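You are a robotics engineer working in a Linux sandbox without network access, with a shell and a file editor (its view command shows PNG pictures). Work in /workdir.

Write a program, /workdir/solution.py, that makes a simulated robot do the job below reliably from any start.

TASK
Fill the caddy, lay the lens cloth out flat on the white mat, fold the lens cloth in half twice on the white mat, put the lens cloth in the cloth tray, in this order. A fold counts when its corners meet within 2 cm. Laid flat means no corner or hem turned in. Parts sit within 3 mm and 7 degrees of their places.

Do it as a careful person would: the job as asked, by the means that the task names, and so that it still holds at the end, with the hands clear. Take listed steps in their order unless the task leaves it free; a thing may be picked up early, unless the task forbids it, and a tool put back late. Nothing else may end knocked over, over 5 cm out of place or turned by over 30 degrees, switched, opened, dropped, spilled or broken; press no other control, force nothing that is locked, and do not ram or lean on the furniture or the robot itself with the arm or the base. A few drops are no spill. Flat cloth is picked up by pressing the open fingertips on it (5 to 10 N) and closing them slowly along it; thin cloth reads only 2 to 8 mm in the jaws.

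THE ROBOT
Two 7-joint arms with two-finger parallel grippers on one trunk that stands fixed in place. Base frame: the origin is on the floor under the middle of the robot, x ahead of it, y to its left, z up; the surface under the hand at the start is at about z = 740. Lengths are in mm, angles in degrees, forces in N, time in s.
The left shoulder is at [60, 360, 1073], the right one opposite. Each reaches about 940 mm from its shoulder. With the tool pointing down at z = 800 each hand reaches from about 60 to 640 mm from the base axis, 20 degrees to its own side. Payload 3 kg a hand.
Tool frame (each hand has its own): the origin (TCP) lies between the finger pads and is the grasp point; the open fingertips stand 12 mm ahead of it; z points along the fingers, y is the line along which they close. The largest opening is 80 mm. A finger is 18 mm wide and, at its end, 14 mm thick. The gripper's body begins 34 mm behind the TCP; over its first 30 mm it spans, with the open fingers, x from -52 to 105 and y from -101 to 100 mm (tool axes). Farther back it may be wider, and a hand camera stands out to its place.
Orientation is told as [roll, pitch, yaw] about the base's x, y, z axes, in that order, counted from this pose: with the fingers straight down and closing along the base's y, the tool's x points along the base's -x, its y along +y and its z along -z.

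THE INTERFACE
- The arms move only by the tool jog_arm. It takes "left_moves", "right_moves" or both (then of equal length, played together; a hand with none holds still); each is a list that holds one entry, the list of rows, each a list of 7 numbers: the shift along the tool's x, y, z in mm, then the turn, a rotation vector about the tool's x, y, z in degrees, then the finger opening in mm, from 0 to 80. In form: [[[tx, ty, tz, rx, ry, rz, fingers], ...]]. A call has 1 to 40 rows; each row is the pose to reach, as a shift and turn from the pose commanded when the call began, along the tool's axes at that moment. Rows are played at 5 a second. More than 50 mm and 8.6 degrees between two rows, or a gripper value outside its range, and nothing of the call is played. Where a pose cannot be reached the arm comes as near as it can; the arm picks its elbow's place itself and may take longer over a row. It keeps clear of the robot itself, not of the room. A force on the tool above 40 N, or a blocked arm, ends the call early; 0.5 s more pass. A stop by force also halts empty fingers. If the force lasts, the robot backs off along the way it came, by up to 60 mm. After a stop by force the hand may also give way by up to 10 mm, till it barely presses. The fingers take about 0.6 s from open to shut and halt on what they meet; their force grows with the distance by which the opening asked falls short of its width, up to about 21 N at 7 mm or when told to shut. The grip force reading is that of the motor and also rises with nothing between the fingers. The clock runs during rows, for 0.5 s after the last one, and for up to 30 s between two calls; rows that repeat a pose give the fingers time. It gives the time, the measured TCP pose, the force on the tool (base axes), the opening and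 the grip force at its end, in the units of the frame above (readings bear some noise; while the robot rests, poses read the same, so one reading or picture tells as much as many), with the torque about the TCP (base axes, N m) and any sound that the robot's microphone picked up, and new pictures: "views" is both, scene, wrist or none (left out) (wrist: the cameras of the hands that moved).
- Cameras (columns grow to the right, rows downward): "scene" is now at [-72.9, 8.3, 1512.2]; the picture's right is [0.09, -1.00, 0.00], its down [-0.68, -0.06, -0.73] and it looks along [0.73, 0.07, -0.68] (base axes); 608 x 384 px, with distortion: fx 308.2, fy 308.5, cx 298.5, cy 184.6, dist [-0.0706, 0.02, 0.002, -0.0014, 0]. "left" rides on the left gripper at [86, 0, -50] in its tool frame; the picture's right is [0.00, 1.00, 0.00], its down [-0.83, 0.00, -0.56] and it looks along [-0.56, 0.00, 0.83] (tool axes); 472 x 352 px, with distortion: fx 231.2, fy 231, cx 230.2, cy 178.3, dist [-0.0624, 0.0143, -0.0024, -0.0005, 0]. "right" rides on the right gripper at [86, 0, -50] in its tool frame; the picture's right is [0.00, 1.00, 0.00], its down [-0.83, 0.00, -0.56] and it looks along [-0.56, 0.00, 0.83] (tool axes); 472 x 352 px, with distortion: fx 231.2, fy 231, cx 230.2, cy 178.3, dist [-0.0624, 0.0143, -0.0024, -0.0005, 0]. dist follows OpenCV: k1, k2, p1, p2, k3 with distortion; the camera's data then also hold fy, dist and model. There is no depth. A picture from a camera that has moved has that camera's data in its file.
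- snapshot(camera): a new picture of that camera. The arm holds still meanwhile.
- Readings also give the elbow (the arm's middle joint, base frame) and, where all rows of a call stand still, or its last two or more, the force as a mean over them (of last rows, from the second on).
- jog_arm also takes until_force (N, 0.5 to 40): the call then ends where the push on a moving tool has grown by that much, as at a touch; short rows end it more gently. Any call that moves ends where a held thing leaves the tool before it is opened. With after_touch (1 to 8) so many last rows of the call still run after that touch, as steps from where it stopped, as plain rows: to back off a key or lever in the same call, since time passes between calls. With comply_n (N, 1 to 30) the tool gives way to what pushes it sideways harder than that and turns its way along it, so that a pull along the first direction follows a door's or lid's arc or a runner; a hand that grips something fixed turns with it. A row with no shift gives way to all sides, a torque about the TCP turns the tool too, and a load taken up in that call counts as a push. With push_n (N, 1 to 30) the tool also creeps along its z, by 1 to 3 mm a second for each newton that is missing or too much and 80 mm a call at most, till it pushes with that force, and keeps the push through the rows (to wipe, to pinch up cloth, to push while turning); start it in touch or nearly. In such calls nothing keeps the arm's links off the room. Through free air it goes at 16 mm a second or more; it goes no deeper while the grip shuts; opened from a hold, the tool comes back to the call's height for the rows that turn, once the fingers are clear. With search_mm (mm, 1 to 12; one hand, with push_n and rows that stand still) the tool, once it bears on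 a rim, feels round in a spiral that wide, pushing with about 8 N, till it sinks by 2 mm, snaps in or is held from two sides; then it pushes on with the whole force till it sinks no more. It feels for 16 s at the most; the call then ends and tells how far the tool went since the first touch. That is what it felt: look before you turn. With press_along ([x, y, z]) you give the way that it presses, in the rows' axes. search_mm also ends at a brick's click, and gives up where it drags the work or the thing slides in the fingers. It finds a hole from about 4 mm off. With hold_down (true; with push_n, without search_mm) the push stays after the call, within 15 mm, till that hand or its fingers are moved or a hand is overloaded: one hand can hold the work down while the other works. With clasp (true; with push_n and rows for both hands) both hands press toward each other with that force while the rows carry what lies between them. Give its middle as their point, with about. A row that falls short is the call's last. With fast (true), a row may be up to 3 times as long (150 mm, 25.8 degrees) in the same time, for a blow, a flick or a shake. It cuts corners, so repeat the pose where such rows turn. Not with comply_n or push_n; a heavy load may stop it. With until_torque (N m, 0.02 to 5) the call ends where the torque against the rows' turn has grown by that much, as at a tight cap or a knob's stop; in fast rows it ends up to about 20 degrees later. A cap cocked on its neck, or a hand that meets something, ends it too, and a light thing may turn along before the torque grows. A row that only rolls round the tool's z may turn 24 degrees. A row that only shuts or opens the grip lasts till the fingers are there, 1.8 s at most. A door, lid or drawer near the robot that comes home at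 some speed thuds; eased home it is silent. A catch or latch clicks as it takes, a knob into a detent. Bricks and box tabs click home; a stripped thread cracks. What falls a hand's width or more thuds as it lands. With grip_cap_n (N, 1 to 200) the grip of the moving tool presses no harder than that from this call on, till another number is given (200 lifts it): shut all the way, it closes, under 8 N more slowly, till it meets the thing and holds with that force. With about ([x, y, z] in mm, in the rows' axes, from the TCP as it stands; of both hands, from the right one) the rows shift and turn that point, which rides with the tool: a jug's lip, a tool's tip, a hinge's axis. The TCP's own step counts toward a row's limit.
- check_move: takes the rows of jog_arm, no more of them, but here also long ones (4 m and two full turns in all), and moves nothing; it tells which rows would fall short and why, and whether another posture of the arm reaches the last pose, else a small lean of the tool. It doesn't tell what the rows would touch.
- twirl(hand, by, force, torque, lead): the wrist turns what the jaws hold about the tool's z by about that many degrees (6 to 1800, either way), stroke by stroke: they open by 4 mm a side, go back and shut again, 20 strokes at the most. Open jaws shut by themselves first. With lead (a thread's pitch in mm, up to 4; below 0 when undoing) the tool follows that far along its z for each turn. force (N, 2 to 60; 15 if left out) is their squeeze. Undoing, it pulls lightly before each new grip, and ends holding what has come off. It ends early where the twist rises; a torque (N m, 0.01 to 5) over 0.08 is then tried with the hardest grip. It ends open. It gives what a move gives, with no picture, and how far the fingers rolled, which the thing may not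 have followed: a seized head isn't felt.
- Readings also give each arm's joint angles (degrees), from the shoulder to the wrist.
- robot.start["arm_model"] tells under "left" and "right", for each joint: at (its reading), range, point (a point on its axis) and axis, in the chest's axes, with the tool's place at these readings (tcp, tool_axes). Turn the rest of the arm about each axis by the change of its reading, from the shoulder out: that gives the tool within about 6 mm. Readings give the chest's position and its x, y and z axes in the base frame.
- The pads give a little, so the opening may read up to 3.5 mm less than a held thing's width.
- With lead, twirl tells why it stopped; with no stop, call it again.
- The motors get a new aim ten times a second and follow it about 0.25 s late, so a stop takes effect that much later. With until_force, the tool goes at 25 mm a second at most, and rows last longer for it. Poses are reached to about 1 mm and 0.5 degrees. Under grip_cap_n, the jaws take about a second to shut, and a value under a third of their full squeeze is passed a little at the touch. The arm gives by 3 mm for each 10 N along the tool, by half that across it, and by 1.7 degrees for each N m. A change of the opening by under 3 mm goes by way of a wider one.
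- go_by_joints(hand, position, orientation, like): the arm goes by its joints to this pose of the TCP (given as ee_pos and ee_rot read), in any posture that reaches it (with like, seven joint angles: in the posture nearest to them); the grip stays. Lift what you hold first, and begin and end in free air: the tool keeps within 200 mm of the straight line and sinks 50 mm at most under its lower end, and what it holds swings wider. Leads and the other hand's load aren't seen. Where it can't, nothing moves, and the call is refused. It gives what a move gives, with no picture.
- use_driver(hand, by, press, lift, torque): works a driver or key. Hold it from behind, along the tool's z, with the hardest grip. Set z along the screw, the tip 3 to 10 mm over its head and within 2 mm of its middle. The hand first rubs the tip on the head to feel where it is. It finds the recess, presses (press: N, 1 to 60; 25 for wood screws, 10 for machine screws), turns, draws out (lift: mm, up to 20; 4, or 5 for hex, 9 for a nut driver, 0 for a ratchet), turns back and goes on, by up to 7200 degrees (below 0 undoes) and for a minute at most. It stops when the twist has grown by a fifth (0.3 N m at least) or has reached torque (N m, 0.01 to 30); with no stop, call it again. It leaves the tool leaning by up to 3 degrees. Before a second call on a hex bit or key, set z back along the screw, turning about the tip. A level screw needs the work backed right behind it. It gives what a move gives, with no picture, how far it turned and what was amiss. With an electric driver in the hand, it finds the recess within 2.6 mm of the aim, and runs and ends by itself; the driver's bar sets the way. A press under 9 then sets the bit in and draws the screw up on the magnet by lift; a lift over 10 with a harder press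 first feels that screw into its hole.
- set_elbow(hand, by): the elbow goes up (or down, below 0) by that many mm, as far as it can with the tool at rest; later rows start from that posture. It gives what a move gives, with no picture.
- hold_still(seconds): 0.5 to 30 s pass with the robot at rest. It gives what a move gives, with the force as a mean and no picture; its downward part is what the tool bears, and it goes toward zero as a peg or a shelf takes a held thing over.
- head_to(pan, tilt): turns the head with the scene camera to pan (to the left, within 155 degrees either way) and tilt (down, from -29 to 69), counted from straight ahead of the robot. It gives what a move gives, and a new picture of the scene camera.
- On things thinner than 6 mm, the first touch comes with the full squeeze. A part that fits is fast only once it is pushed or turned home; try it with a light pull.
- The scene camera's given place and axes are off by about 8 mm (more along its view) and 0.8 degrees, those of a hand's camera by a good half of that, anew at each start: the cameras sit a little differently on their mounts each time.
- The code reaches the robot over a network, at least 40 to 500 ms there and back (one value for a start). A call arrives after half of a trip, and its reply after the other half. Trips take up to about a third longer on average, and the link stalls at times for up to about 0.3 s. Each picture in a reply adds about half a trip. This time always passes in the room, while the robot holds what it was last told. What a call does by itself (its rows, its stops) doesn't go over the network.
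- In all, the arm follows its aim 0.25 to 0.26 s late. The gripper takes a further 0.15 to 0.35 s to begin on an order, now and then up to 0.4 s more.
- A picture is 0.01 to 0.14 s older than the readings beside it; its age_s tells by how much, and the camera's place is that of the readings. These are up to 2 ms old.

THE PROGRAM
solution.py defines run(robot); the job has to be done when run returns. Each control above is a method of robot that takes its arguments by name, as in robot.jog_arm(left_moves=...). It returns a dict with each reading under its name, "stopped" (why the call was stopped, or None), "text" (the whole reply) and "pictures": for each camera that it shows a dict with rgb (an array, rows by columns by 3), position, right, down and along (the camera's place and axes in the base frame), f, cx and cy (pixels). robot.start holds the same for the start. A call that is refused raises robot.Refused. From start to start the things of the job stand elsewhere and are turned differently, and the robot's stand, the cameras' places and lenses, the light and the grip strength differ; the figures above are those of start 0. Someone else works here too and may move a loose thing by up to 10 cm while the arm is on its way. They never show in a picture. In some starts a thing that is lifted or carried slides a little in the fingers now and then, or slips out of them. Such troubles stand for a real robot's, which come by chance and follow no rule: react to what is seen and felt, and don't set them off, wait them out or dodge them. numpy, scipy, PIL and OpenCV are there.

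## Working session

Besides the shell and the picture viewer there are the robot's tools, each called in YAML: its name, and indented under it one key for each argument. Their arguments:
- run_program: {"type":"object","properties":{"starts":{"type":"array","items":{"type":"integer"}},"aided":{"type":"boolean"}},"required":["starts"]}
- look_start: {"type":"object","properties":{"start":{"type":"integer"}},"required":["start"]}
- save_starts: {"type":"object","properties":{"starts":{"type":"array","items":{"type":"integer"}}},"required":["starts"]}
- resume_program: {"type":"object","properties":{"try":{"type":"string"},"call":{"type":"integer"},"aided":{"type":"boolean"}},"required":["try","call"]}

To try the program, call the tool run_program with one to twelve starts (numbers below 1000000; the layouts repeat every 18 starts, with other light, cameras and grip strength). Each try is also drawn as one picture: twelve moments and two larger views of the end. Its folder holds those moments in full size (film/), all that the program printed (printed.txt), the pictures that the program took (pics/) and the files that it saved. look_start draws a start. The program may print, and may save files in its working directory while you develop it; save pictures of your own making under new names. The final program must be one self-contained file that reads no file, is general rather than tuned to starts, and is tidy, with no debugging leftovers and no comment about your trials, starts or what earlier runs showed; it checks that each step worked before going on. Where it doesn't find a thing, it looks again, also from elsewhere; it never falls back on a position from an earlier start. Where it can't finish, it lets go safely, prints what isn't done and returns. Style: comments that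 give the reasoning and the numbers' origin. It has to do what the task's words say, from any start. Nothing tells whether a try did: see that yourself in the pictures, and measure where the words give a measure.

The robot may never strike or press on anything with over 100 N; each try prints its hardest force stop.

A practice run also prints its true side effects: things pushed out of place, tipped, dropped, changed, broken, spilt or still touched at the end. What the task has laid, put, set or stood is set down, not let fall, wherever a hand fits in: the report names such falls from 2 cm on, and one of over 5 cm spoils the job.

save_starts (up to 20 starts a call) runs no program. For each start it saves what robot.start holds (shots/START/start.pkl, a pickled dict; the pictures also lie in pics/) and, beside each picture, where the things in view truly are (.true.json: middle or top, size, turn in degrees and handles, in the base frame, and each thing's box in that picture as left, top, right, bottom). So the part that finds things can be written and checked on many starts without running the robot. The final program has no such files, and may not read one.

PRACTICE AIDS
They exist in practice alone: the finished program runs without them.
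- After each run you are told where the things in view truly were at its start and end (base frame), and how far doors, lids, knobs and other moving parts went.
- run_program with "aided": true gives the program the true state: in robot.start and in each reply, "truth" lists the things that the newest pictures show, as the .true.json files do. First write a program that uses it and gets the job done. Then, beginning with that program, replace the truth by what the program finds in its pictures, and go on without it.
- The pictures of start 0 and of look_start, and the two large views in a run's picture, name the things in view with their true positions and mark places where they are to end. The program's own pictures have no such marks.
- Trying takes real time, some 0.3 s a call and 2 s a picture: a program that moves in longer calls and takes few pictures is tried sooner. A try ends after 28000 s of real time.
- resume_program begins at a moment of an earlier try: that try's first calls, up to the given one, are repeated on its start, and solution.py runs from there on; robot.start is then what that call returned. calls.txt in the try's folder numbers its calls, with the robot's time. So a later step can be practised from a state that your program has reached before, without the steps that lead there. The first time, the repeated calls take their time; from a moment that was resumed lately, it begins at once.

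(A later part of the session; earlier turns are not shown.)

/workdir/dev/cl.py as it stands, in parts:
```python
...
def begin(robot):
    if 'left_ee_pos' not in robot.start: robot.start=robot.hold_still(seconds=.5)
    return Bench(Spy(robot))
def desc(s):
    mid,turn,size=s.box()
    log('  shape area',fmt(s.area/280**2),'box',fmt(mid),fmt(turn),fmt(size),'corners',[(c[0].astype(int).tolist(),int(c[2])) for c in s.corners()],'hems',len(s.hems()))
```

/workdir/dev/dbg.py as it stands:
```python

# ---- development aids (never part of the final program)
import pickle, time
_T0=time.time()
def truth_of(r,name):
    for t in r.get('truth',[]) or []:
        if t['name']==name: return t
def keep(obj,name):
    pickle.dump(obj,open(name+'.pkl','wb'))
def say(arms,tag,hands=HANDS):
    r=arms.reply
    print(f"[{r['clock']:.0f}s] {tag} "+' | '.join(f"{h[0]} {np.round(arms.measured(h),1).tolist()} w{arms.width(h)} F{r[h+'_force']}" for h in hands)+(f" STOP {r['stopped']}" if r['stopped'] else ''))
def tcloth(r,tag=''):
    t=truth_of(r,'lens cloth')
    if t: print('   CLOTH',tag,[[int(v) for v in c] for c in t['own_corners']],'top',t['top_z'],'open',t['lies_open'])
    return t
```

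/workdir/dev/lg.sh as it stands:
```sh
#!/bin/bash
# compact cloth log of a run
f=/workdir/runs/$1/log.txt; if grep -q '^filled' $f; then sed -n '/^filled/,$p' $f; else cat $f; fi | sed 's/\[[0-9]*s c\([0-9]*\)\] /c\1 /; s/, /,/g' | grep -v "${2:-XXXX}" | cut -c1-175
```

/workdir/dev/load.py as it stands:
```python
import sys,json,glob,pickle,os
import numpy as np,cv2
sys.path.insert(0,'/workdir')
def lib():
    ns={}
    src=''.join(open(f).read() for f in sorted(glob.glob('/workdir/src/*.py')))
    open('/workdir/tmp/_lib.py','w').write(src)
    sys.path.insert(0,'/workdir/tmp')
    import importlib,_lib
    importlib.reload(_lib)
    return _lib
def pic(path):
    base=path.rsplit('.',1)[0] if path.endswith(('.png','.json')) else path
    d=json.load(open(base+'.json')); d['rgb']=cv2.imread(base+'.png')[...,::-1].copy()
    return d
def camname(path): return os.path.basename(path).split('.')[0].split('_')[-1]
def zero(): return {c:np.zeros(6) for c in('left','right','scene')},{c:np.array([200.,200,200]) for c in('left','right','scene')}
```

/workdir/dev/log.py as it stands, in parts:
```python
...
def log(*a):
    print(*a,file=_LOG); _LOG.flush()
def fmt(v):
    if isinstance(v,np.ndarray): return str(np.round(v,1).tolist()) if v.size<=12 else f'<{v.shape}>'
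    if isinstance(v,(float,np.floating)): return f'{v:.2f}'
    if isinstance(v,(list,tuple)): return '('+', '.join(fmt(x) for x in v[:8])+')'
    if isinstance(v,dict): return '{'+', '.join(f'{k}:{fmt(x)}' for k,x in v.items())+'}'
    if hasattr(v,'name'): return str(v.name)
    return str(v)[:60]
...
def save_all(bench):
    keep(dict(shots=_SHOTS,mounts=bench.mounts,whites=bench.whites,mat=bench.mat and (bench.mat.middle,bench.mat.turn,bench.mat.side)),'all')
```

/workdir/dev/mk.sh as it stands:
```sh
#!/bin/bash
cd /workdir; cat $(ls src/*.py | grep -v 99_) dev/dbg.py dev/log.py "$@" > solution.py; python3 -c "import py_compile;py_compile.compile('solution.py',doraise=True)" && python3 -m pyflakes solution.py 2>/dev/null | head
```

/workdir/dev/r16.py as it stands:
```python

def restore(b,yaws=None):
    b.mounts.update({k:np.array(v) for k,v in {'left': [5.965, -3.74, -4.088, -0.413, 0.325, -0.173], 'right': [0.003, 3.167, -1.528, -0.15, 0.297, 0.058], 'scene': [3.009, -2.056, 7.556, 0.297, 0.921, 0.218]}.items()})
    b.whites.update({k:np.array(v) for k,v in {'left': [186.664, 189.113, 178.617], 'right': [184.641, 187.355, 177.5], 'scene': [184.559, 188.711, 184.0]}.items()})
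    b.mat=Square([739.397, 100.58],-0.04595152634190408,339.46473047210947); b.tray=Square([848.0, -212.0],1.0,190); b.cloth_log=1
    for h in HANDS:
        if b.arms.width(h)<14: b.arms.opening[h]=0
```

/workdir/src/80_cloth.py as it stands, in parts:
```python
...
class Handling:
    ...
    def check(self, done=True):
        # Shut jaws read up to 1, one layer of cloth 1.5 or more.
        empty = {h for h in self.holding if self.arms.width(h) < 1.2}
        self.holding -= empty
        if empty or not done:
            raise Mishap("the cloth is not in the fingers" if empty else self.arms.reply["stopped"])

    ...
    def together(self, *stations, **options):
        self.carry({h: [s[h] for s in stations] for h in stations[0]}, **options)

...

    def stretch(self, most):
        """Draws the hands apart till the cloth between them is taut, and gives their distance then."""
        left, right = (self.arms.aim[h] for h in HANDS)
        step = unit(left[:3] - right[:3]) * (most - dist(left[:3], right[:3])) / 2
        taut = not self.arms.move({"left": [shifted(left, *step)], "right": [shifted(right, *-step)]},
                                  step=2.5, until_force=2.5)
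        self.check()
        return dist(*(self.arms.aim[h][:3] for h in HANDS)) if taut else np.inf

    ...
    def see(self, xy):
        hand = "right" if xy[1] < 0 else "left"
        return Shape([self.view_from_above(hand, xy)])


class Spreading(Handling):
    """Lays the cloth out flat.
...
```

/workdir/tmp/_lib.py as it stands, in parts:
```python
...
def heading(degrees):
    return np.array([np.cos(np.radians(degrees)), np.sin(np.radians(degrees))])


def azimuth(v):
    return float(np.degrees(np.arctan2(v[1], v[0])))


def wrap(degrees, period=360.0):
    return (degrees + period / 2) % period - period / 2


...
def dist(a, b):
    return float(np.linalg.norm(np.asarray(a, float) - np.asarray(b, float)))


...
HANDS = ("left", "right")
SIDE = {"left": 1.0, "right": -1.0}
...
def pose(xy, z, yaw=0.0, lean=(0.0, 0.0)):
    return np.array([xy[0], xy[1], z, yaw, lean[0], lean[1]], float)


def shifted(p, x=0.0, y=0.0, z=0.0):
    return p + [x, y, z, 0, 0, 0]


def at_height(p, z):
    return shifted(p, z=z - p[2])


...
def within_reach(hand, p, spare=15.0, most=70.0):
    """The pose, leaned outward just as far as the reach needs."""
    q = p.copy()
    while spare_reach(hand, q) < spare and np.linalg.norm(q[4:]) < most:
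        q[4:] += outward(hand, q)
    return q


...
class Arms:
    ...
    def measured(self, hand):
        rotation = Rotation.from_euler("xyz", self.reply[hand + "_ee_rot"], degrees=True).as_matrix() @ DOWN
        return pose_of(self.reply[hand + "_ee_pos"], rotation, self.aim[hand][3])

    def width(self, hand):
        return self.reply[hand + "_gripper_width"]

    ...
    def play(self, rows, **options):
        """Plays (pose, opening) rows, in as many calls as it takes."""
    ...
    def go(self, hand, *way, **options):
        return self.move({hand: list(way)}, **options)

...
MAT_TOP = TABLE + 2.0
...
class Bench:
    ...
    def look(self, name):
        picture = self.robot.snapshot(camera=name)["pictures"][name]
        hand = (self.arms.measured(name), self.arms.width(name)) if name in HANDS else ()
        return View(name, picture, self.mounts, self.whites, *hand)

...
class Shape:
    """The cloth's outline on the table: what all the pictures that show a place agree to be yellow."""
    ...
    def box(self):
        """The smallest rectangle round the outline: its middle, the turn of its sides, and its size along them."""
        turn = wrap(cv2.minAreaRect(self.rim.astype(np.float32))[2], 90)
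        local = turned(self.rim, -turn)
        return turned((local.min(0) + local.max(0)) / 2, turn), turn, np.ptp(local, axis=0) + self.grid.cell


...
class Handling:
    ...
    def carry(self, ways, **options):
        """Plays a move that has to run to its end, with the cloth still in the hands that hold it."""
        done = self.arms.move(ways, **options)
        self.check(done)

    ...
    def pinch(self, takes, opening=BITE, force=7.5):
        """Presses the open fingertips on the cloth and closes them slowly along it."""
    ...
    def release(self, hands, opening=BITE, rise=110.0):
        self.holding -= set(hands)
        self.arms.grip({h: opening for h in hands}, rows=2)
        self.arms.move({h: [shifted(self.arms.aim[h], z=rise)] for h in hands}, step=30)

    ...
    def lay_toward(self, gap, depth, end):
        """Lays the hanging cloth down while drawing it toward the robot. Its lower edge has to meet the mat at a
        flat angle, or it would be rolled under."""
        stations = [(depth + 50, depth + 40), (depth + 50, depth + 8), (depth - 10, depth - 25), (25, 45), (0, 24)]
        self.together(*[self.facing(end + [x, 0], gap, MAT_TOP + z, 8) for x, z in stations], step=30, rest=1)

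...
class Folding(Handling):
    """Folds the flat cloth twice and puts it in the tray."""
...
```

```bash
cd /workdir; cat src/20_view.py src/30_mat.py; cat dev/shots.py
```

```text
# ------------------------------------------------------------------------------------------- pictures

TABLE = 740.0           # the task's figure for the work surface
MAT_TOP = TABLE + 2.0
HAND_CAMERA = np.array([86.0, 0.0, -50.0])      # the task's figures, in the tool's axes

# Hue, its tolerance, least and most saturation, least and most brightness, with the mat as white. The hues were
# read from pictures of the things; they stay within 3 degrees under all lights.
COLOURS = {
    "red": (3, 12, 0.45, 1, 0.15, 9), "orange": (29, 8, 0.55, 1, 0.2, 9), "yellow": (47, 9, 0.42, 1, 0.16, 9),
    "green": (136, 20, 0.27, 1, 0.14, 0.7), "blue": (218, 12, 0.42, 1, 0.22, 9), "dark": (0, 180, 0, 1, 0.01, 0.3),
    "white": (0, 180, 0, 0.14, 0.4, 9), "grey": (0, 180, 0, 0.11, 0.2, 9), "table": (138, 40, 0.12, 0.4, 0.2, 9),
}


def is_colour(rgb, name):
    hsv = cv2.cvtColor(np.ascontiguousarray(rgb, np.float32).reshape(-1, 1, 3), cv2.COLOR_RGB2HSV)
    hue, saturation, brightness = np.moveaxis(hsv.reshape(np.shape(rgb)), -1, 0)
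    middle, tolerance, pale, rich, dim, bright = COLOURS[name]
    return ((abs(wrap(hue - middle)) <= tolerance) & (pale <= saturation) & (saturation <= rich)
            & (dim <= brightness) & (brightness <= bright))


class View:
    """A picture with its camera. mounts[name] is that camera's true place on its mount: a shift and a turn
    in the camera's own axes, found by calibrate(). whites[name] is how that camera shows the white mat."""

    def __init__(self, name, picture, mounts, whites, tool=None, opening=80.0):
        self.name, self.mounts, self.whites = name, mounts, whites
        self.tool, self.opening, self.masks = tool, opening, {}
        self.raw = np.asarray(picture["rgb"], np.float32)
        self.size = self.raw.shape[1::-1]
        self.given_place = np.array(picture["position"], float)
        # A hand camera's place is told with a standing error of up to 1 mm, which the resting tool's reading lacks.
        if tool is not None and dist(tool[:3] + axes(tool) @ HAND_CAMERA, self.given_place) < 2.5:
            self.given_place = tool[:3] + axes(tool) @ HAND_CAMERA
        given = np.array([picture["right"], picture["down"], picture["along"]], float).T
        self.given_axes = Rotation.from_matrix(given).as_matrix()
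        self.focal = np.array([picture["f"], picture.get("fy", picture["f"])], float)
        self.centre = np.array([picture["cx"], picture["cy"]], float)
        self.lens = np.array(picture.get("dist", np.zeros(5)), float)

    @property
    def place(self):
        return self.given_place + self.given_axes @ self.mounts[self.name][:3]

    @property
    def axes(self):
        return self.given_axes @ Rotation.from_rotvec(self.mounts[self.name][3:], degrees=True).as_matrix()

    @property
    def rgb(self):
        """Colours with the mat's white as 1, which takes out the camera's cast and brightness."""
        return self.raw / self.whites[self.name]

    def mask(self, colour):
        """1 where the picture has that colour. "clear" is where the hand's own fingers hide nothing."""
        if colour not in self.masks:
            found = self._clear() if colour == "clear" else is_colour(self.rgb, colour)
            self.masks[colour] = found.astype(np.float32)
        return self.masks[colour]

    def _clear(self):
        clear = np.zeros(self.raw.shape[:2], np.uint8)
        clear[2:-2, 2:-2] = 1
        for sign, (near, far) in itertools.product((-1, 1), zip(FINGER, FINGER[1:])) if self.tool is not None else ():
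            block = [(x, sign * (self.opening / 2 + y), z) for z, half, inner, outer in (near, far)
                     for x in (-half - 1, half + 1) for y in (inner - 1, outer + 1)]
            corners = self.pixels(self.tool[:3] + np.array(block) @ axes(self.tool).T)
            cv2.fillConvexPoly(clear, cv2.convexHull(np.round(corners[corners[:, 0] > -999]).astype(np.int32)), 0)
        return clear

    def pixels(self, points):
        """Where points show; those behind the camera or far outside its field go to (-1000, -1000)."""
        q = (np.asarray(points, float) - self.place) @ self.axes
        x, y = (q[..., i] / np.maximum(q[..., 2], 1e-3) for i in (0, 1))
        r2 = x * x + y * y
        seen = (q[..., 2] > 1) & (r2 < 3.0)
        x, y, r2 = x * seen, y * seen, r2 * seen
        k1, k2, p1, p2, k3 = self.lens
        gain = 1 + r2 * (k1 + r2 * (k2 + r2 * k3))
        bent = np.stack([x * gain + 2 * p1 * x * y + p2 * (r2 + 2 * x * x),
                         y * gain + 2 * p2 * x * y + p1 * (r2 + 2 * y * y)], -1)
        return np.where(seen[..., None], bent * self.focal + self.centre, -1000.0)

    def rays(self, pixels):
        pixels = np.asarray(pixels, float)
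        flat = cv2.undistortPointsIter(((pixels - self.centre) / self.focal).reshape(-1, 1, 2), np.eye(3), self.lens,
                                       None, None, (cv2.TERM_CRITERIA_COUNT, 20, 0)).reshape(-1, 2)
        return (np.c_[flat, np.ones(len(flat))] @ self.axes.T).reshape(pixels.shape[:-1] + (3,))

    def on_plane(self, pixels, z):
        rays = self.rays(pixels)
        return self.place + rays * ((z - self.place[2]) / rays[..., 2:])

    def inside(self, pixels, margin=1.0):
        return np.all((pixels >= margin) & (pixels <= np.array(self.size) - 1 - margin), -1)


def sample(image, pixels):
    """Values of an image between its pixels; 0 outside it."""
    flat = np.asarray(pixels, np.float32).reshape(-1, 2)
    width = 1000        # OpenCV takes maps of under 32767 rows and columns
    padded = np.zeros(((len(flat) // width + 1) * width, 2), np.float32)
    padded[:len(flat)] = flat
    out = cv2.remap(np.asarray(image, np.float32), padded.reshape(-1, width, 2), None, cv2.INTER_LINEAR)
    return out.reshape((-1,) + image.shape[2:])[:len(flat)].reshape(np.shape(pixels)[:-1] + image.shape[2:])


def lifted(xy, z):
    xy = np.asarray(xy, float)
    return np.concatenate([xy, np.broadcast_to(z, xy.shape[:-1])[..., None]], -1)


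class Grid:
    """A map of the table: rows along x, columns along y."""

    def __init__(self, low, high, cell):
        self.low, self.cell = np.array(low, float), cell
        self.xy = np.stack(np.meshgrid(np.arange(low[0], high[0], cell), np.arange(low[1], high[1], cell),
                                       indexing="ij"), -1)

    def place(self, row_column):
        return self.low + np.asarray(row_column, float) * self.cell

    def value(self, image, xy):
        return sample(image, ((np.asarray(xy) - self.low) / self.cell)[..., ::-1])

    def of(self, view, image, z=MAT_TOP):
        return sample(image, view.pixels(lifted(self.xy, z)))

    def share(self, views, colour, z=MAT_TOP):
        """In what share of the pictures that show a place it has that colour; 0 where none shows it."""
        hits, shown = 0.0, 0.0
        for view in views:
            pixels = view.pixels(lifted(self.xy, z))
            hits += sample(view.mask(colour) * view.mask("clear"), pixels)
            shown += sample(view.mask("clear"), pixels)
        return hits / np.maximum(shown, 1)

    def mean_at(self, image, offsets):
        """For each place, the mean of the map at these offsets from it."""
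        cells = np.round(np.asarray(offsets) / self.cell).astype(int)
        size = np.abs(cells).max()
        kernel = np.zeros((2 * size + 1,) * 2, np.float32)
        np.add.at(kernel, tuple((cells + size).T), 1 / len(cells))
        return cv2.filter2D(image.astype(np.float32), -1, kernel, borderType=cv2.BORDER_REPLICATE)

    def peak(self, image):
        return float(image.max()), self.place(np.unravel_index(image.argmax(), image.shape))


def turned(points, degrees):
    """Points, flat or in space, turned about the vertical."""
    points = np.array(points, float)
    points[..., :2] = points[..., :2] @ np.array([heading(degrees), heading(degrees + 90)])
    return points


def spread(*spans):
    """All combinations of the steps; each span is (most, step) and runs from -most to most."""
    return np.array(list(itertools.product(*[np.arange(-most, most + step / 2, step) for most, step in spans])))


# ------------------------------------------------------------------ the mat, the cameras and the tray

MAT_SIDE = 340.0        # as measured in the hand cameras' pictures; calibrate() fits it anew


class Square:
    """A square on the table: its middle, the turn of its sides and their length."""

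    def __init__(self, middle, turn, side):
        self.middle, self.turn, self.side = np.array(middle[:2], float), float(turn), float(side)

    def at(self, ahead, left):
        return self.middle + np.multiply.outer(ahead, heading(self.turn)) + np.multiply.outer(
            left, heading(self.turn + 90))

    def local(self, xy):
        return (np.asarray(xy)[..., :2] - self.middle) @ np.array([heading(self.turn), heading(self.turn + 90)]).T

    def beyond(self, xy):
        """How far points lie outside the square; below 0 they are inside."""
        return np.abs(self.local(xy)).max(-1) - self.side / 2


def find_mat(views):
    """The bright square with green table all round it, roughly; None if the pictures show none."""
    grid = Grid((350, -900), (1150, 900), 5.0)
    shown = sum(grid.of(v, v.mask("clear")) for v in views)
    # Red tells the mat from the table whatever the cast is: the table has under half of the mat's red.
    red = sum(grid.of(v, np.log(v.raw[..., 0] + 10) * v.mask("clear")) for v in views) / np.maximum(shown, 1)
    along = np.arange(-150, 151, 15)
    red[shown < 0.9] = np.median(red[shown >= 0.9])
    best = (0.25, None)
    for turn in range(-45, 45, 5):
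        steps = []
        for out in heading(turn + 90 * np.arange(4)).T:
            edge = out * MAT_SIDE / 2 + np.outer(along, left_of(out))
            steps.append(grid.mean_at(red, edge - 14 * out) - grid.mean_at(red, edge + 14 * out))
        score, middle = grid.peak((np.min(steps, 0) + np.mean(steps, 0)) / 2 * (shown > 0.9))
        if score > best[0]:
            best = (score, Square(middle, turn, MAT_SIDE))
    return best[1]


def mat_white(views, mat):
    """The colour of the bare mat: the bright half of what the pictures show of it."""
    spots = mat.at(*np.meshgrid(*[np.linspace(-140, 140, 15)] * 2)).reshape(-1, 2)
    colours = np.concatenate([sample(v.raw, v.pixels(lifted(spots, MAT_TOP))) for v in views])
    colours = colours[colours.min(1) > 0]
    return np.median(colours[colours.min(1) >= np.median(colours.min(1))], 0)


def mat_edge_points(view, mat, reach):
    """Where the picture goes from mat to table, sought within reach of the mat's supposed edges.
    Gives (side, pixel, mm per pixel, height of the edge) for each find."""
    found, rgb = [], view.rgb
    for side in range(4):
        out = heading(mat.turn + 90 * side)
        edge = mat.middle + out * mat.side / 2
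        # Seen from outside, the mat's thin flank shows as part of it.
        z = MAT_TOP - 1.0 * ((view.place[:2] - edge) @ out > 0)
        for along in np.linspace(-0.47, 0.47, 32) * mat.side:
            spot = edge + along * left_of(out)
            ends = view.pixels(lifted([spot, spot + out], z))
            if not view.inside(ends, 2).all():
                continue
            scale = 1 / dist(*ends)
            # Four samples a pixel; the step from mat to table is spread over 2.5 pixels either way.
            span, across = 10, np.arange(-reach - 3 * scale, reach + 3 * scale, scale / 4)
            pixels = view.pixels(lifted(spot + np.outer(across, out), z))
            colours = sample(rgb, pixels)
            fall = -np.gradient(ndimage.gaussian_filter1d(colours[:, 0], 2))
            peak = int(np.argmax(fall))
            if not view.inside(pixels).all() or not span <= peak < len(across) - span:
                continue
            inner, outer = colours[peak - span], colours[peak + span]
            if inner.min() > 0.65 and is_colour(outer, "table") and outer[0] < 0.7 * inner[0]:
                weights = np.maximum(fall[peak - span:peak + span + 1] - 0.2 * fall[peak], 0)
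                found.append((side, weights @ pixels[peak - span:peak + span + 1] / weights.sum(), scale, z))
    return found


def calibrate(views, rough):
    """Fits the mat and the cameras' places on their mounts so that all pictures agree about the mat's edges.

    A hand camera's error turns with the hand while the mat stays, so pictures at different yaw tell them apart.
    rough[name] is where that camera seems to show the mat. Gives the mat, or None if the fit is poor.
    """
    mounts, names = views[0].mounts, sorted({v.name for v in views})
    # The task's figures for how far the cameras are off, as the prior.
    doubt = np.concatenate([[10, 10, 14, 0.8, 0.8, 0.8] if n == "scene" else [5, 5, 7, 0.5, 0.5, 0.5] for n in names])

    def apply(x):
        for i, name in enumerate(names):
            mounts[name] = x[4 + 6 * i:10 + 6 * i]
        return Square(x[:2], x[2], x[3])

    def misfit(x, finds):
        square, errors = apply(x), []
        for view, (sides, pixels, scales, heights) in finds:
            offsets = view.on_plane(pixels, heights[:, None])[:, :2] - square.middle
            errors.append((np.sum(offsets * heading(square.turn + 90 * sides).T, 1) - square.side / 2) / scales)
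        return np.concatenate(errors + [0.3 * x[4:] / doubt, [0.1 * (x[3] - MAT_SIDE)]])

    x = np.concatenate([[*rough["left"].middle, rough["left"].turn, MAT_SIDE], np.zeros(len(doubt))])
    for reach in (25, 12, 6, 4):
        mat = apply(x)
        finds = [(v, mat_edge_points(v, rough[v.name] if reach > 20 else mat, reach)) for v in views]
        finds = [(v, [np.array(column) for column in zip(*f)]) for v, f in finds if len(f) > 8]
        if len(finds) < len(views) - 1:
            break
        fit = least_squares(misfit, x, args=(finds,), loss="soft_l1", f_scale=0.3, x_scale="jac", max_nfev=40)
        x = fit.x
    else:
        # Good fits leave a tenth of a pixel, and no camera much farther off than the task says.
        if np.median(np.abs(fit.fun)) < 0.4 and np.all(np.abs(x[4:]) < 4 * doubt):
            return apply(x)
    apply(0 * x)
    return None


TRAY_SIDE, TRAY_FLOOR, TRAY_RIM = 190.0, TABLE + 4.0, TABLE + 20.0      # as measured in the pictures


def find_tray(views):
    """The blue square, to a few mm; None if the pictures show none."""
    grid = Grid((500, -800), (1150, 800), 4.0)
    blue = grid.share(views, "blue", TRAY_RIM - 6)
    edge = np.concatenate([turned(np.c_[np.ones(17), np.linspace(-0.8, 0.8, 17)], a) for a in range(0, 360, 90)])
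    fits = [(*grid.peak(grid.mean_at(blue, turned(edge * (TRAY_SIDE / 2 - 6), a))
                        - grid.mean_at(blue, turned(edge * (TRAY_SIDE / 2 + 12), a))), a) for a in range(-45, 45, 2)]
    score, middle, turn = max(fits, key=lambda f: f[0])
    return Square(middle, turn, TRAY_SIDE) if score > 0.45 else None

import sys; sys.path.insert(0,'/workdir/dev')
from load import *
L=lib()
def load(run):
    d=pickle.load(open(f'/workdir/runs/{run}/all.pkl','rb'))
    vs=[]
    for i,s in enumerate(d['shots']):
        v=L.View(s['name'],s['pic'],d['mounts'],d['whites'],s['tool'],s['opening']); v.truth=s['truth']; v.shot=i; v.call=s['call']; v.clock=s['clock']; v.tag=s.get('tag'); vs.append(v)
    return vs,(L.Square(*d['mat']) if d['mat'] else None)
def tr(v,name):
    for t in v.truth or []:
        if t['name']==name: return t
def img(v,scale=1,label=None):
    im=np.clip(v.raw,0,255).astype(np.uint8)[...,::-1].copy()
    if scale!=1: im=cv2.resize(im,None,fx=scale,fy=scale,interpolation=cv2.INTER_CUBIC if scale>1 else cv2.INTER_AREA)
    cv2.putText(im,label or f'{v.shot} {v.name} c{v.call}',(3,12),0,0.42,(0,255,255),1)
    return im
def dots(im,px,scale,col=(0,0,255),r=1):
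    for p in np.reshape(px,(-1,2)): cv2.circle(im,(int(round((p[0]+.5)*scale-.5)),int(round((p[1]+.5)*scale-.5))),r,col,-1)
def sheet(ims,cols,out):
    h=max(i.shape[0] for i in ims); w=max(i.shape[1] for i in ims)
    rows=-(-len(ims)//cols); S=np.zeros((rows*h,cols*w,3),np.uint8)
    for k,i in enumerate(ims): S[k//cols*h:k//cols*h+i.shape[0],k%cols*w:k%cols*w+i.shape[1]]=i
    cv2.imwrite(out,S)
if __name__=='__main__':
    out,cols,scale=sys.argv[1],int(sys.argv[2]),float(sys.argv[3]); ims=[]
    for a in sys.argv[4:]:
        run,ids=a.split(':'); vs,_=load(run)
        for t in ids.split(','):
            r=range(int(t.split('-')[0]),min(int(t.split('-')[1])+1,len(vs))) if '-' in t[1:] else [int(t)]
            ims+=[img(vs[i],scale) for i in r]
    sheet(ims,cols,out)
```

```bash
cd /workdir; ls runs | tail -30; ls runs/028_start16 runs/028_start16/pics runs/028_start16/film; cat runs/028_start16/log.txt; nproc
```

```text
020_start32
020_start33
020_start4
020_start7
020_start8
021_start1
022_start8
023_start1
023_start13
023_start16
023_start2
023_start3
023_start8
024_start0
024_start1
024_start3
024_start4
025_start0
025_start1
025_start13
025_start3
025_start4
026_start0
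026_start1
026_start13
026_start16
026_start3
026_start6
027_start1
028_start16
runs/028_start16:
all.pkl
calls.txt
film
film.png
log.txt
pics
printed.txt
solution.py

runs/028_start16/film:
00_0s.png
01_23s.png
02_47s.png
03_67s.png
04_87s.png
05_108s.png
06_136s.png
07_164s.png
08_207s.png
09_243s.png
10_304s.png
11_352s.png

runs/028_start16/pics:
192_left.json
192_left.png
   c4 off right [480.0, -301.2, 1030.0, 20.0, 0.0, 0.0] [0.6, -0.4, -6.2, 0.1, 0.4, -0.2] [34.8, -20.0, -26.3, 145.4, -11.3, 52.9, -3.4]
[342s c5] shot 0 left own [[609, -77, 745], [853, -57, 743], [846, 214, 743], [592, 197, 743]] top 764.0 open 0.93
  shape area 0.88 box [726.6, 68.8] 3.78 [265.9, 277.7] corners [([612, -76], 97), ([846, -54], 115), ([842, 212], 93), ([592, 192], 106)] hems 3
flat [341.5, 5]
[351s c7] pinch l [721.7, 191.0, 755.6, -86.5, 0.3, 0.2] w0.3 F8.6 r [735.3, -50.2, 755.6, 93.8, 0.4, 0.0] w1.9 F7.3
2
```

View /workdir/runs/028_start16/film.png

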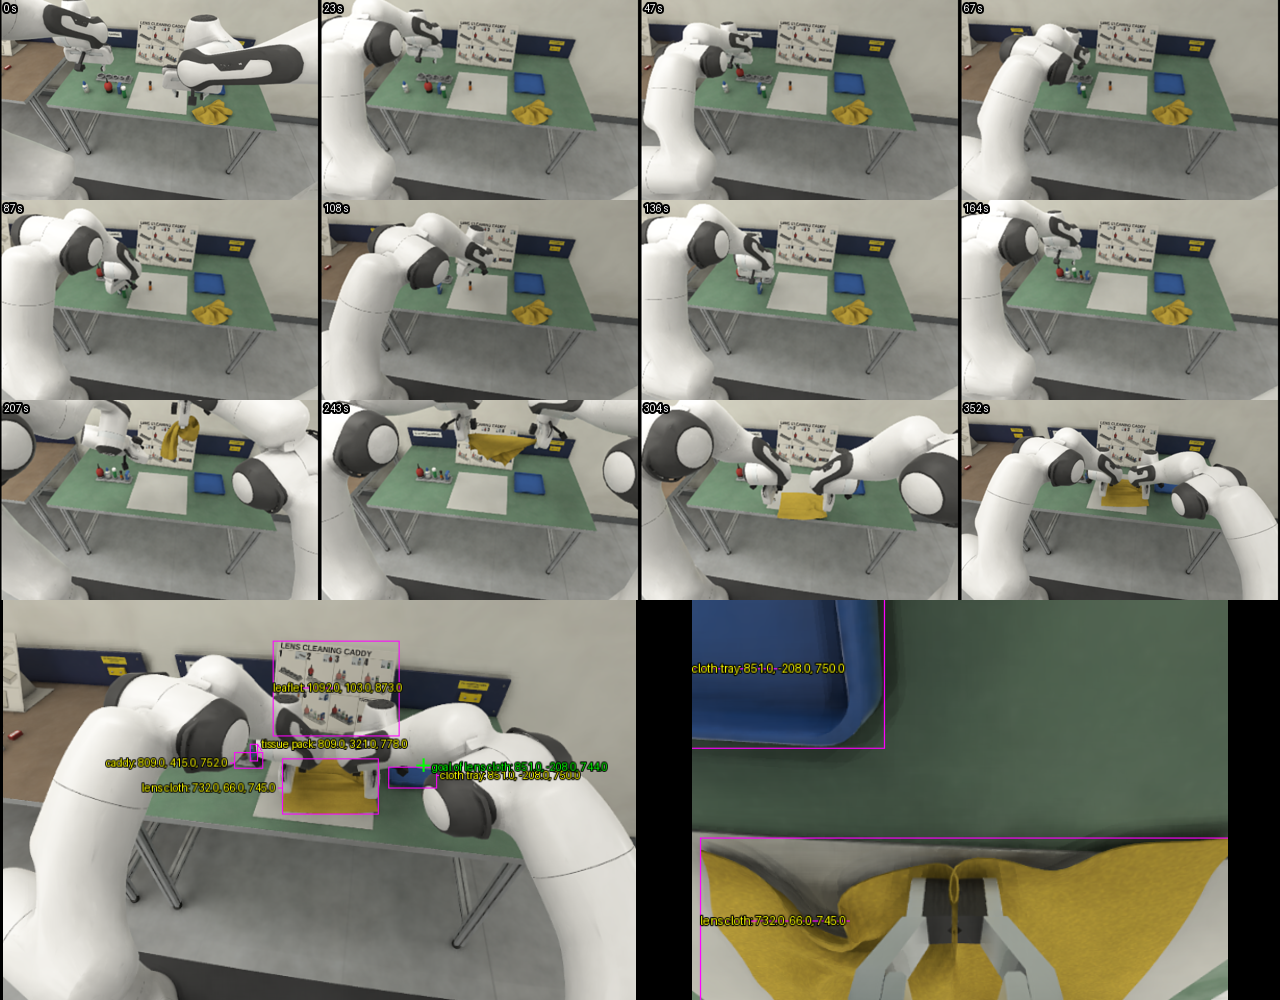

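View /workdir/runs/028_start16/pics/192_left.png

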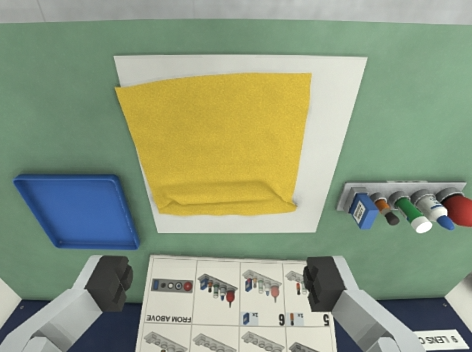

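```bash
cd /workdir; python3 - <<'E'
s=open('src/80_cloth.py').read()
s=s.replace('''    def stretch(self, most):''','''    def drag(self, starts, ends, force=4.0):
        """Presses the shut fingertips on the cloth and slides it along. They move the top layer alone."""
        arms = self.arms
        self.together({h: (at_height(p, max(arms.aim[h][2], 800)), 0) for h, p in starts.items()},
                      {h: shifted(p, z=30) for h, p in starts.items()}, {h: shifted(p, z=5) for h, p in starts.items()})
        count = int(max(dist(starts[h][:2], ends[h][:2]) for h in starts) / 8) + 2
        shares = [0] * 5 + list(np.linspace(0, 1, count)[1:]) + [1]
        self.check(arms.play({h: [(arms.aim[h] + share * (ends[h] - starts[h]), 0) for share in shares] for h in starts},
                             push_n=force))
        self.together({h: shifted(arms.aim[h], z=50) for h in starts}, step=25)

    def stretch(self, most):''')
open('src/80_cloth.py','w').write(s)
E
cat > dev/x5.py <<'E'
def run(robot):
    b=begin(robot); A=b.arms; restore(b)
    try:
        c=Spreading(b); f=Folding(b)
        s=Shape([b.look('left')]); desc(s)
        st={'left':pose((607,180),c.TOUCH,-90),'right':pose((623,-58),c.TOUCH,90)}
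        c.drag(st,{'left':pose((545,205),c.TOUCH,-90),'right':pose((545,-33),c.TOUCH,90)})
        s=c.see(c.place-[40,0]); desc(s); log('drag1',_CLOCK)
        m,t,z=s.box()
        st={h:within_reach(h,pose(m+(z[0]/2-18)*heading(t)+SIDE[h]*(z[1]/2-20)*heading(t+90),c.TOUCH,-90*SIDE[h])) for h in HANDS}
        en={h:within_reach(h,pose(c.place+[122,SIDE[h]*120],c.TOUCH,-90*SIDE[h])) for h in HANDS}
        c.drag(st,en)
        s=c.see(c.place); desc(s); log('drag2',_CLOCK)
    except (Trouble,Mishap) as e: print('TROUBLE',e)
    finally: save_all(b); print(round(time.time()-_T0))
E
dev/mk.sh dev/cl.py dev/r16.py dev/x5.py
```

```text
(no output)
```

resume_program:
  try: "028_start16"
  call: 5
  aided: true

```text
start 16: the program ran to its end; ended at 29 s after 7 calls; force stops 1, the hardest at 40 N; side effects: clean cloth is still touched; picture: runs/029_start16/film.png
truly, at the start (base frame, mm): air blower middle [692.0, 411.0, 794.0], turned -64.0 degrees; fluid bottle middle [668.0, 549.0, 782.0], turned -121.0 degrees; swab tube middle [655.0, 301.0, 780.0], turned 85.0 degrees; dust brush middle [741.0, 160.0, 775.0], turned 176.0 degrees; tissue pack middle [695.0, 341.0, 770.0], turned -177.0 degrees; lens cloth middle [609.0, -225.0, 757.0], its own corners [[692.0, -250.0, 741.0], [596.0, -316.0, 752.0], [563.0, -292.0, 741.0], [581.0, -95.0, 764.0]], 33% lying open; white mat top [740.0, 100.0, 742.0], turned -90.0 degrees; clean tray top [851.0, -208.0, 744.0], turned -90.0 degrees; caddy middle [810.0, 415.0, 752.0], turned -90.0 degrees
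truly, at the end (base frame, mm): air blower middle [692.0, 411.0, 794.0], turned -64.0 degrees; fluid bottle middle [668.0, 549.0, 782.0], turned -121.0 degrees; swab tube middle [655.0, 301.0, 780.0], turned 85.0 degrees; dust brush middle [741.0, 160.0, 775.0], turned 176.0 degrees; tissue pack middle [695.0, 341.0, 770.0], turned -177.0 degrees; lens cloth middle [609.0, -225.0, 757.0], its own corners [[692.0, -250.0, 741.0], [590.0, -315.0, 753.0], [563.0, -292.0, 741.0], [581.0, -95.0, 763.0]], 33% lying open; white mat top [740.0, 100.0, 742.0], turned -90.0 degrees; clean tray top [851.0, -208.0, 744.0], turned -90.0 degrees; cloth tray middle [851.0, -208.0, 750.0], turned -90.0 degrees
TROUBLE stopped in row 27 (left hand): the force on the tool passed its limit at 40 N (the readings are from after the stop); the commanded pose is now the measured one
24
```

```bash
cd /workdir; tail -12 runs/028_start16/calls.txt | cut -c1-150
```

```text
147 321.8 s jog_arm
148 323.5 s jog_arm
149 326.0 s jog_arm
150 326.2 s snapshot
151 332.2 s jog_arm
152 333.1 s jog_arm
153 336.1 s jog_arm
154 337.6 s jog_arm
155 341.5 s jog_arm
156 341.6 s snapshot
157 345.5 s jog_arm
158 351.4 s jog_arm
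```

```bash
cd /workdir; python3 - <<'E'
s=open('dev/x5.py').read()
s=s.replace("s=Shape([b.look('left')]); desc(s)\n","c.release(HANDS); s=c.see(c.place); desc(s)\n")
open('dev/x5.py','w').write(s)
E
dev/mk.sh dev/cl.py dev/r16.py dev/x5.py
```

```text
(no output)
```

resume_program:
  try: "026_start16"
  call: 151
  aided: true

```text
start 16: the program ran to its end; ended at 367 s after 14 calls; force stops 0; side effects: none; picture: runs/030_start16/film.png
truly, at the start (base frame, mm): air blower middle [692.0, 411.0, 794.0], turned -64.0 degrees; fluid bottle middle [668.0, 549.0, 782.0], turned -121.0 degrees; swab tube middle [655.0, 301.0, 780.0], turned 85.0 degrees; dust brush middle [741.0, 160.0, 775.0], turned 176.0 degrees; tissue pack middle [695.0, 341.0, 770.0], turned -177.0 degrees; lens cloth middle [609.0, -225.0, 757.0], its own corners [[692.0, -250.0, 741.0], [596.0, -316.0, 752.0], [563.0, -292.0, 741.0], [581.0, -95.0, 764.0]], 33% lying open; white mat top [740.0, 100.0, 742.0], turned -90.0 degrees; clean tray top [851.0, -208.0, 744.0], turned -90.0 degrees; caddy middle [810.0, 415.0, 752.0], turned -90.0 degrees
truly, at the end (base frame, mm): air blower middle [810.0, 508.0, 802.0], turned -64.0 degrees; fluid bottle middle [809.0, 453.0, 790.0], turned -121.0 degrees; swab tube middle [809.0, 406.0, 788.0], turned 85.0 degrees; dust brush middle [810.0, 363.0, 781.0], turned 175.0 degrees; tissue pack middle [809.0, 321.0, 778.0], turned 180.0 degrees; lens cloth middle [707.0, 77.0, 743.0], its own corners [[573.0, -66.0, 744.0], [852.0, -56.0, 743.0], [839.0, 218.0, 743.0], [565.0, 208.0, 742.0]], 100% lying open; white mat top [740.0, 100.0, 742.0], turned -90.0 degrees; clean tray top [851.0, -208.0, 744.0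], turned -90.0 degrees
62
```

```bash
cd /workdir; dev/lg.sh 030_start16; python3 dev/shots.py tmp/a.png 3 1 030_start16:0-2
```

```text
c4 shot 0 left own [[608,-77,745],[858,-49,745],[842,215,743],[587,196,743]] top 765.0 open 0.91
  shape area 0.87 box [722.3,69.7] 4.67 [261.9,277.1] corners [([612,-76],101),([856,-46],99),([838,212],97),([588,192],103)] hems 4
c9 shot 1 left own [[545,-57,742],[822,-47,743],[810,224,743],[539,214,741]] top 749.0 open 1.0
  shape area 0.95 box [680.4,86.0] 1.36 [279.8,277.2] corners [([548,-54],101),([816,-44],107),([806,222],117),([540,210],110)] hems 4
drag1 [353.8,9]
c14 shot 2 left own [[573,-66,744],[852,-56,743],[839,218,743],[565,208,742]] top 747.0 open 1.0
  shape area 0.97 box [706.1,77.4] 1.67 [281.0,278.2] corners [([576,-64],100),([848,-50],107),([838,212],110),([564,204],107)] hems 4
drag2 [367.0,14]
```

View /workdir/tmp/a.png

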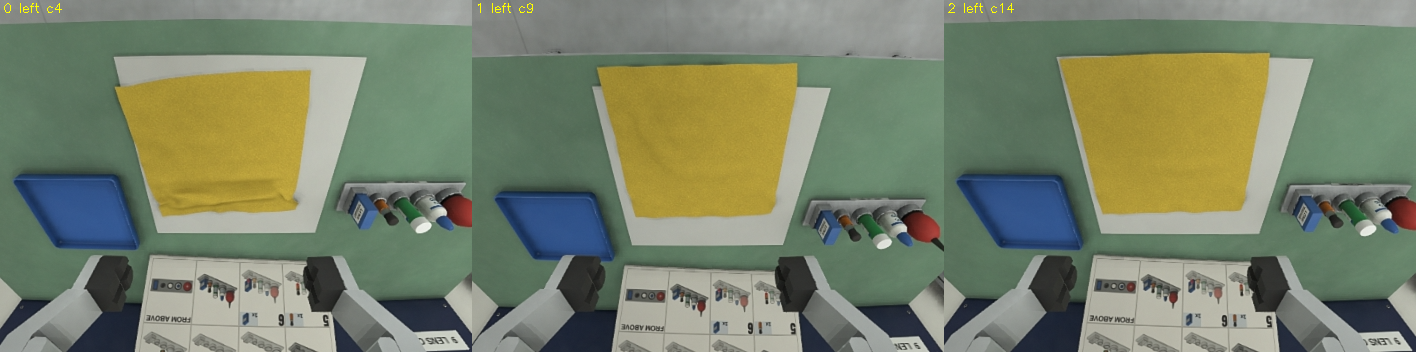

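```bash
cd /workdir; cat > dev/x6.py <<'E'
def run(robot):
    b=begin(robot); A=b.arms; restore(b)
    try:
        f=Folding(b)
        s=Shape([b.look('left')]); desc(s)
        middle, turn, size = s.box()
        gap = size[1] - 2 * 22
        f.pinch({h: within_reach(h, pose(middle + SIDE[h] * gap / 2 * heading(turn + 90), f.TOUCH, turn - 90 * SIDE[h]), 8) for h in HANDS},opening=62)
        b.look('scene')
        f.together({h: shifted(A.aim[h], z=170) for h in HANDS}, step=25,rest=2); b.look('scene'); b.look('left')
        f.lay_toward(gap, 130, np.array([b.mat.middle[0] - 110, middle[1]])); b.look('left')
        f.release(HANDS, 40)
        s=f.see(b.mat.middle-[50,0]); desc(s); log('fold1',_CLOCK)
        A.go('left',(pose((720,330),880,-90,(0,-25)),80),rest=2); b.look('left')
    except (Trouble,Mishap) as e: print('TROUBLE',e); b.look('left'); b.look('right')
    finally: save_all(b); print(round(time.time()-_T0))
E
sed -i 's/A.go(.left.,(pose((720,330),880,-90,(0,-25)),80),rest=2); b.look(.left.)/A.go("right",(pose((690,-170),860,90,(0,15)),80),rest=2); b.look("right")/' dev/x6.py
dev/mk.sh dev/cl.py dev/r16.py dev/x6.py; tail -3 runs/030_start16/calls.txt
```

```text
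163 362.9 s jog_arm
164 367.0 s jog_arm
165 367.2 s snapshot
```

resume_program:
  try: "030_start16"
  call: 165
  aided: true

```text
start 16: the program ran to its end; ended at 400 s after 15 calls; force stops 0; side effects: none; picture: runs/031_start16/film.png
truly, at the start (base frame, mm): air blower middle [692.0, 411.0, 794.0], turned -64.0 degrees; fluid bottle middle [668.0, 549.0, 782.0], turned -121.0 degrees; swab tube middle [655.0, 301.0, 780.0], turned 85.0 degrees; dust brush middle [741.0, 160.0, 775.0], turned 176.0 degrees; tissue pack middle [695.0, 341.0, 770.0], turned -177.0 degrees; lens cloth middle [609.0, -225.0, 757.0], its own corners [[692.0, -250.0, 741.0], [596.0, -316.0, 752.0], [563.0, -292.0, 741.0], [581.0, -95.0, 764.0]], 33% lying open; white mat top [740.0, 100.0, 742.0], turned -90.0 degrees; clean tray top [851.0, -208.0, 744.0], turned -90.0 degrees; caddy middle [810.0, 415.0, 752.0], turned -90.0 degrees
truly, at the end (base frame, mm): air blower middle [810.0, 508.0, 802.0], turned -64.0 degrees; fluid bottle middle [809.0, 453.0, 790.0], turned -121.0 degrees; swab tube middle [809.0, 406.0, 788.0], turned 85.0 degrees; dust brush middle [810.0, 363.0, 781.0], turned 175.0 degrees; tissue pack middle [809.0, 321.0, 778.0], turned 180.0 degrees; lens cloth middle [686.0, 78.0, 743.0], its own corners [[747.0, -61.0, 743.0], [749.0, -59.0, 744.0], [746.0, 215.0, 743.0], [747.0, 212.0, 743.0]], 51% lying open; white mat top [740.0, 100.0, 742.0], turned -90.0 degrees; clean tray top [851.0, -208.0, 744.0], turned -90.0 degrees; cloth tray middle [851.0, -208.0, 750.0], turned -90.0 degrees
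122
```

```bash
cd /workdir; dev/lg.sh 031_start16; python3 dev/shots.py tmp/a.png 3 1 031_start16:1-6
```

```text
c1 shot 0 left own [[573,-66,744],[852,-56,743],[839,218,743],[565,208,742]] top 747.0 open 1.0
  shape area 0.97 box [706.4,77.3] 1.64 [280.4,277.9] corners [([576,-64],100),([848,-50],107),([834,216],114),([566,206],107)] hems 4
c3 pinch l [702.7,195.7,755.6,-88.2,0.0,0.0] w2.0 F6.7 r [710.2,-42.3,755.6,91.7,0.2,0.3] w1.7 F7.5
c4 shot 1 scene own [[594,-67,744],[831,-56,743],[816,220,743],[584,208,743]] top 760.0 open 0.87
c6 shot 2 scene own [[694,-60,788],[715,-59,786],[705,215,789],[701,213,788]] top 924.0 open 0.09
c7 shot 3 left own [[696,-60,788],[717,-59,786],[705,215,789],[700,213,788]] top 924.0 open 0.09
c9 shot 4 left own [[747,-61,743],[749,-59,744],[747,216,743],[747,212,743]] top 767.0 open 0.48
c13 shot 5 left own [[747,-61,743],[749,-59,744],[746,215,743],[747,212,743]] top 752.0 open 0.51
  shape area 0.48 box [682.9,77.7] 0.64 [141.6,278.7] corners [([618,-60],97),([742,-60],107),([742,214],115),([612,210],103)] hems 2
fold1 [395.5,13]
c15 shot 6 right own [[747,-61,743],[749,-59,744],[746,215,743],[747,212,743]] top 752.0 open 0.51
```

View /workdir/tmp/a.png

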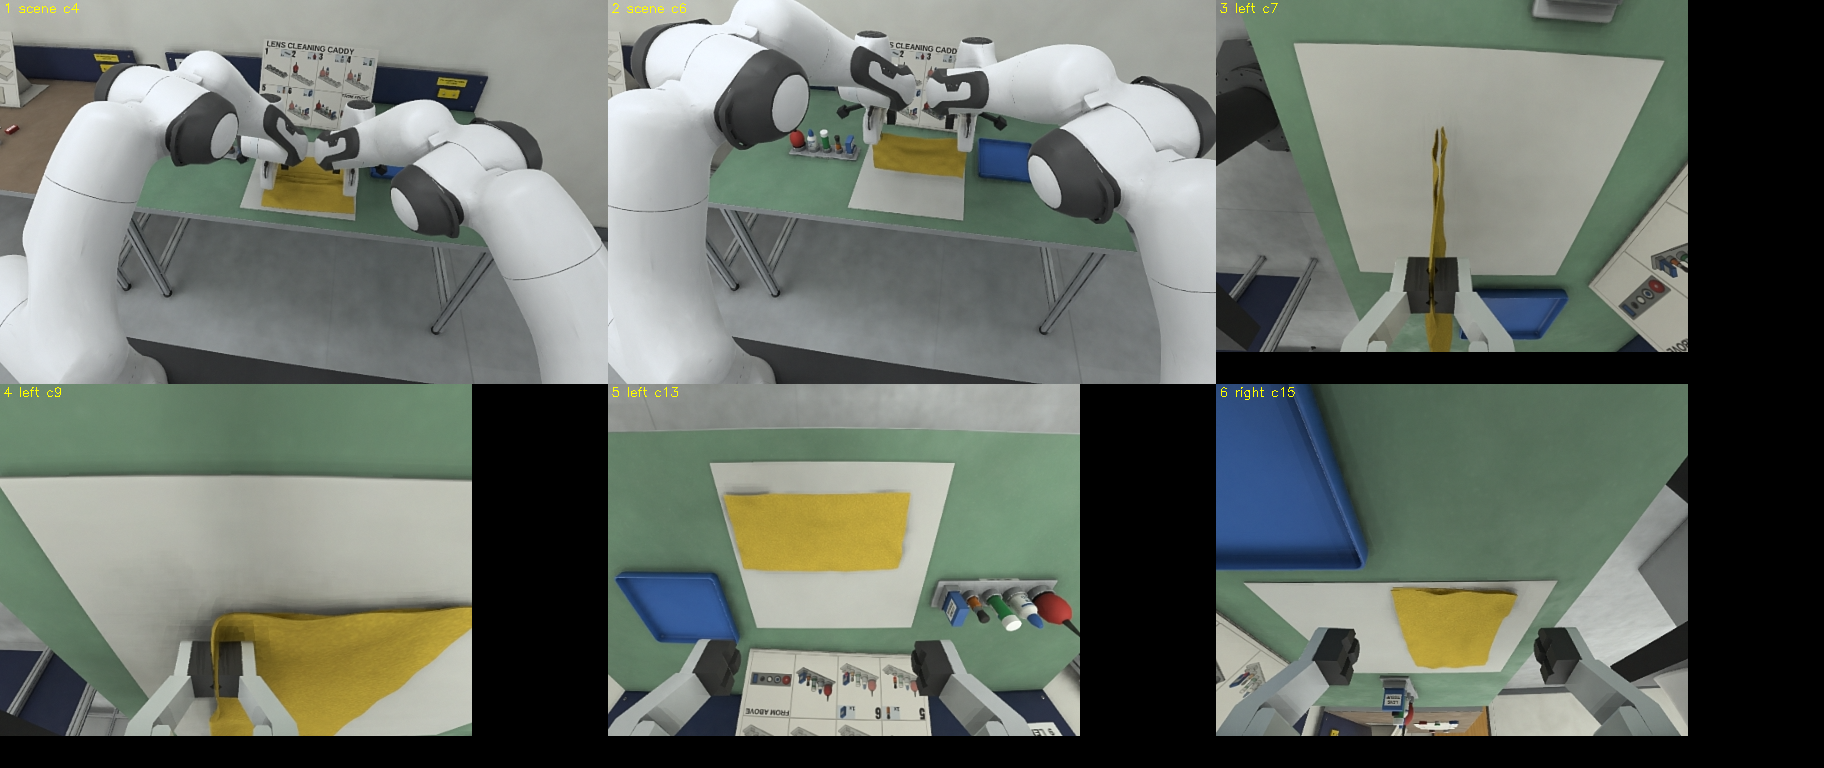

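```bash
cd /workdir; cat > dev/x7.py <<'E'
def shovel(f,hand,edge,inward,opening=56.,force=5.5,lean=3.5,out=7,yaw=None,still=1.0):
    A=f.arms
    take=pose(edge+(opening/2-out)*inward,f.TOUCH,wrap(azimuth(inward)+90,180) if yaw is None else yaw,lean*inward)
    f.together({hand:(at_height(take,860),opening)},{hand:shifted(take,z=8)},step=40)
    ws=[opening]*6+list(np.arange(opening-4,0,-4))+[0,0,0]
    p=A.aim[hand]; lag=[opening]+ws[:-1]
    done=A.play({hand:[(shifted(p,*(inward*(opening-l)/2*still)),w) for w,l in zip(ws,lag)]},push_n=force)
    f.holding.add(hand); log('shovel',fmt(A.measured(hand)),A.width(hand)); f.check(done)
def run(robot):
    b=begin(robot); A=b.arms; restore(b)
    try:
        f=Folding(b)
        s=Shape([b.look('left')]); desc(s)
        middle, turn, size = s.box()
        out=-heading(turn+90); hand='right'
        A.go('left',pose((480,480),1030,-20)); 
        shovel(f,hand,middle+size[1]/2*out,-out); b.look('right')
        out=np.array([0,-1.]); end=np.array([690.,10])
        at=lambda along,z: within_reach(hand,pose(end+along*out,MAT_TOP+z))
        f.carry({hand:[shifted(A.aim[hand],*(-30*out),100),at(45,300)]},step=25,rest=3); b.look('scene'); b.look('right')
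        f.carry({hand:[at(45,262),at(-10,225),at(-150,110)]},step=20,rest=1); b.look('right')
        f.carry({hand:[at(-110,100),at(-70,70)]},step=20,rest=1); b.look('right')
        f.carry({hand:[at(-42,40),at(-40,24)]},step=15,rest=1); b.look('right')
        f.release([hand],60,60); b.look('right')
        s=f.see(b.mat.middle-[50,0]); desc(s); log('fold2',_CLOCK)
    except (Trouble,Mishap) as e: print('TROUBLE',e); b.look('left'); b.look('right')
    finally: save_all(b); print(round(time.time()-_T0))
E
dev/mk.sh dev/cl.py dev/r16.py dev/x7.py; tail -4 runs/031_start16/calls.txt
```

```text
177 395.5 s jog_arm
178 395.7 s snapshot
179 399.2 s jog_arm
180 399.4 s snapshot
```

resume_program:
  try: "031_start16"
  call: 178
  aided: true

```text
start 16: the program ran to its end; ended at 429 s after 19 calls; force stops 0; side effects: none; picture: runs/032_start16/film.png
truly, at the start (base frame, mm): air blower middle [692.0, 411.0, 794.0], turned -64.0 degrees; fluid bottle middle [668.0, 549.0, 782.0], turned -121.0 degrees; swab tube middle [655.0, 301.0, 780.0], turned 85.0 degrees; dust brush middle [741.0, 160.0, 775.0], turned 176.0 degrees; tissue pack middle [695.0, 341.0, 770.0], turned -177.0 degrees; lens cloth middle [609.0, -225.0, 757.0], its own corners [[692.0, -250.0, 741.0], [596.0, -316.0, 752.0], [563.0, -292.0, 741.0], [581.0, -95.0, 764.0]], 33% lying open; white mat top [740.0, 100.0, 742.0], turned -90.0 degrees; clean tray top [851.0, -208.0, 744.0], turned -90.0 degrees; caddy middle [810.0, 415.0, 752.0], turned -90.0 degrees
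truly, at the end (base frame, mm): air blower middle [810.0, 508.0, 802.0], turned -64.0 degrees; fluid bottle middle [809.0, 453.0, 790.0], turned -121.0 degrees; swab tube middle [809.0, 406.0, 788.0], turned 85.0 degrees; dust brush middle [810.0, 363.0, 781.0], turned 175.0 degrees; tissue pack middle [809.0, 321.0, 778.0], turned 180.0 degrees; lens cloth middle [688.0, 60.0, 746.0], its own corners [[737.0, 12.0, 745.0], [749.0, 18.0, 752.0], [755.0, -16.0, 743.0], [743.0, -29.0, 743.0]], 31% lying open; white mat top [740.0, 100.0, 742.0], turned -90.0 degrees; clean tray top [851.0, -208.0, 744.0], turned -90.0 degrees
153
```

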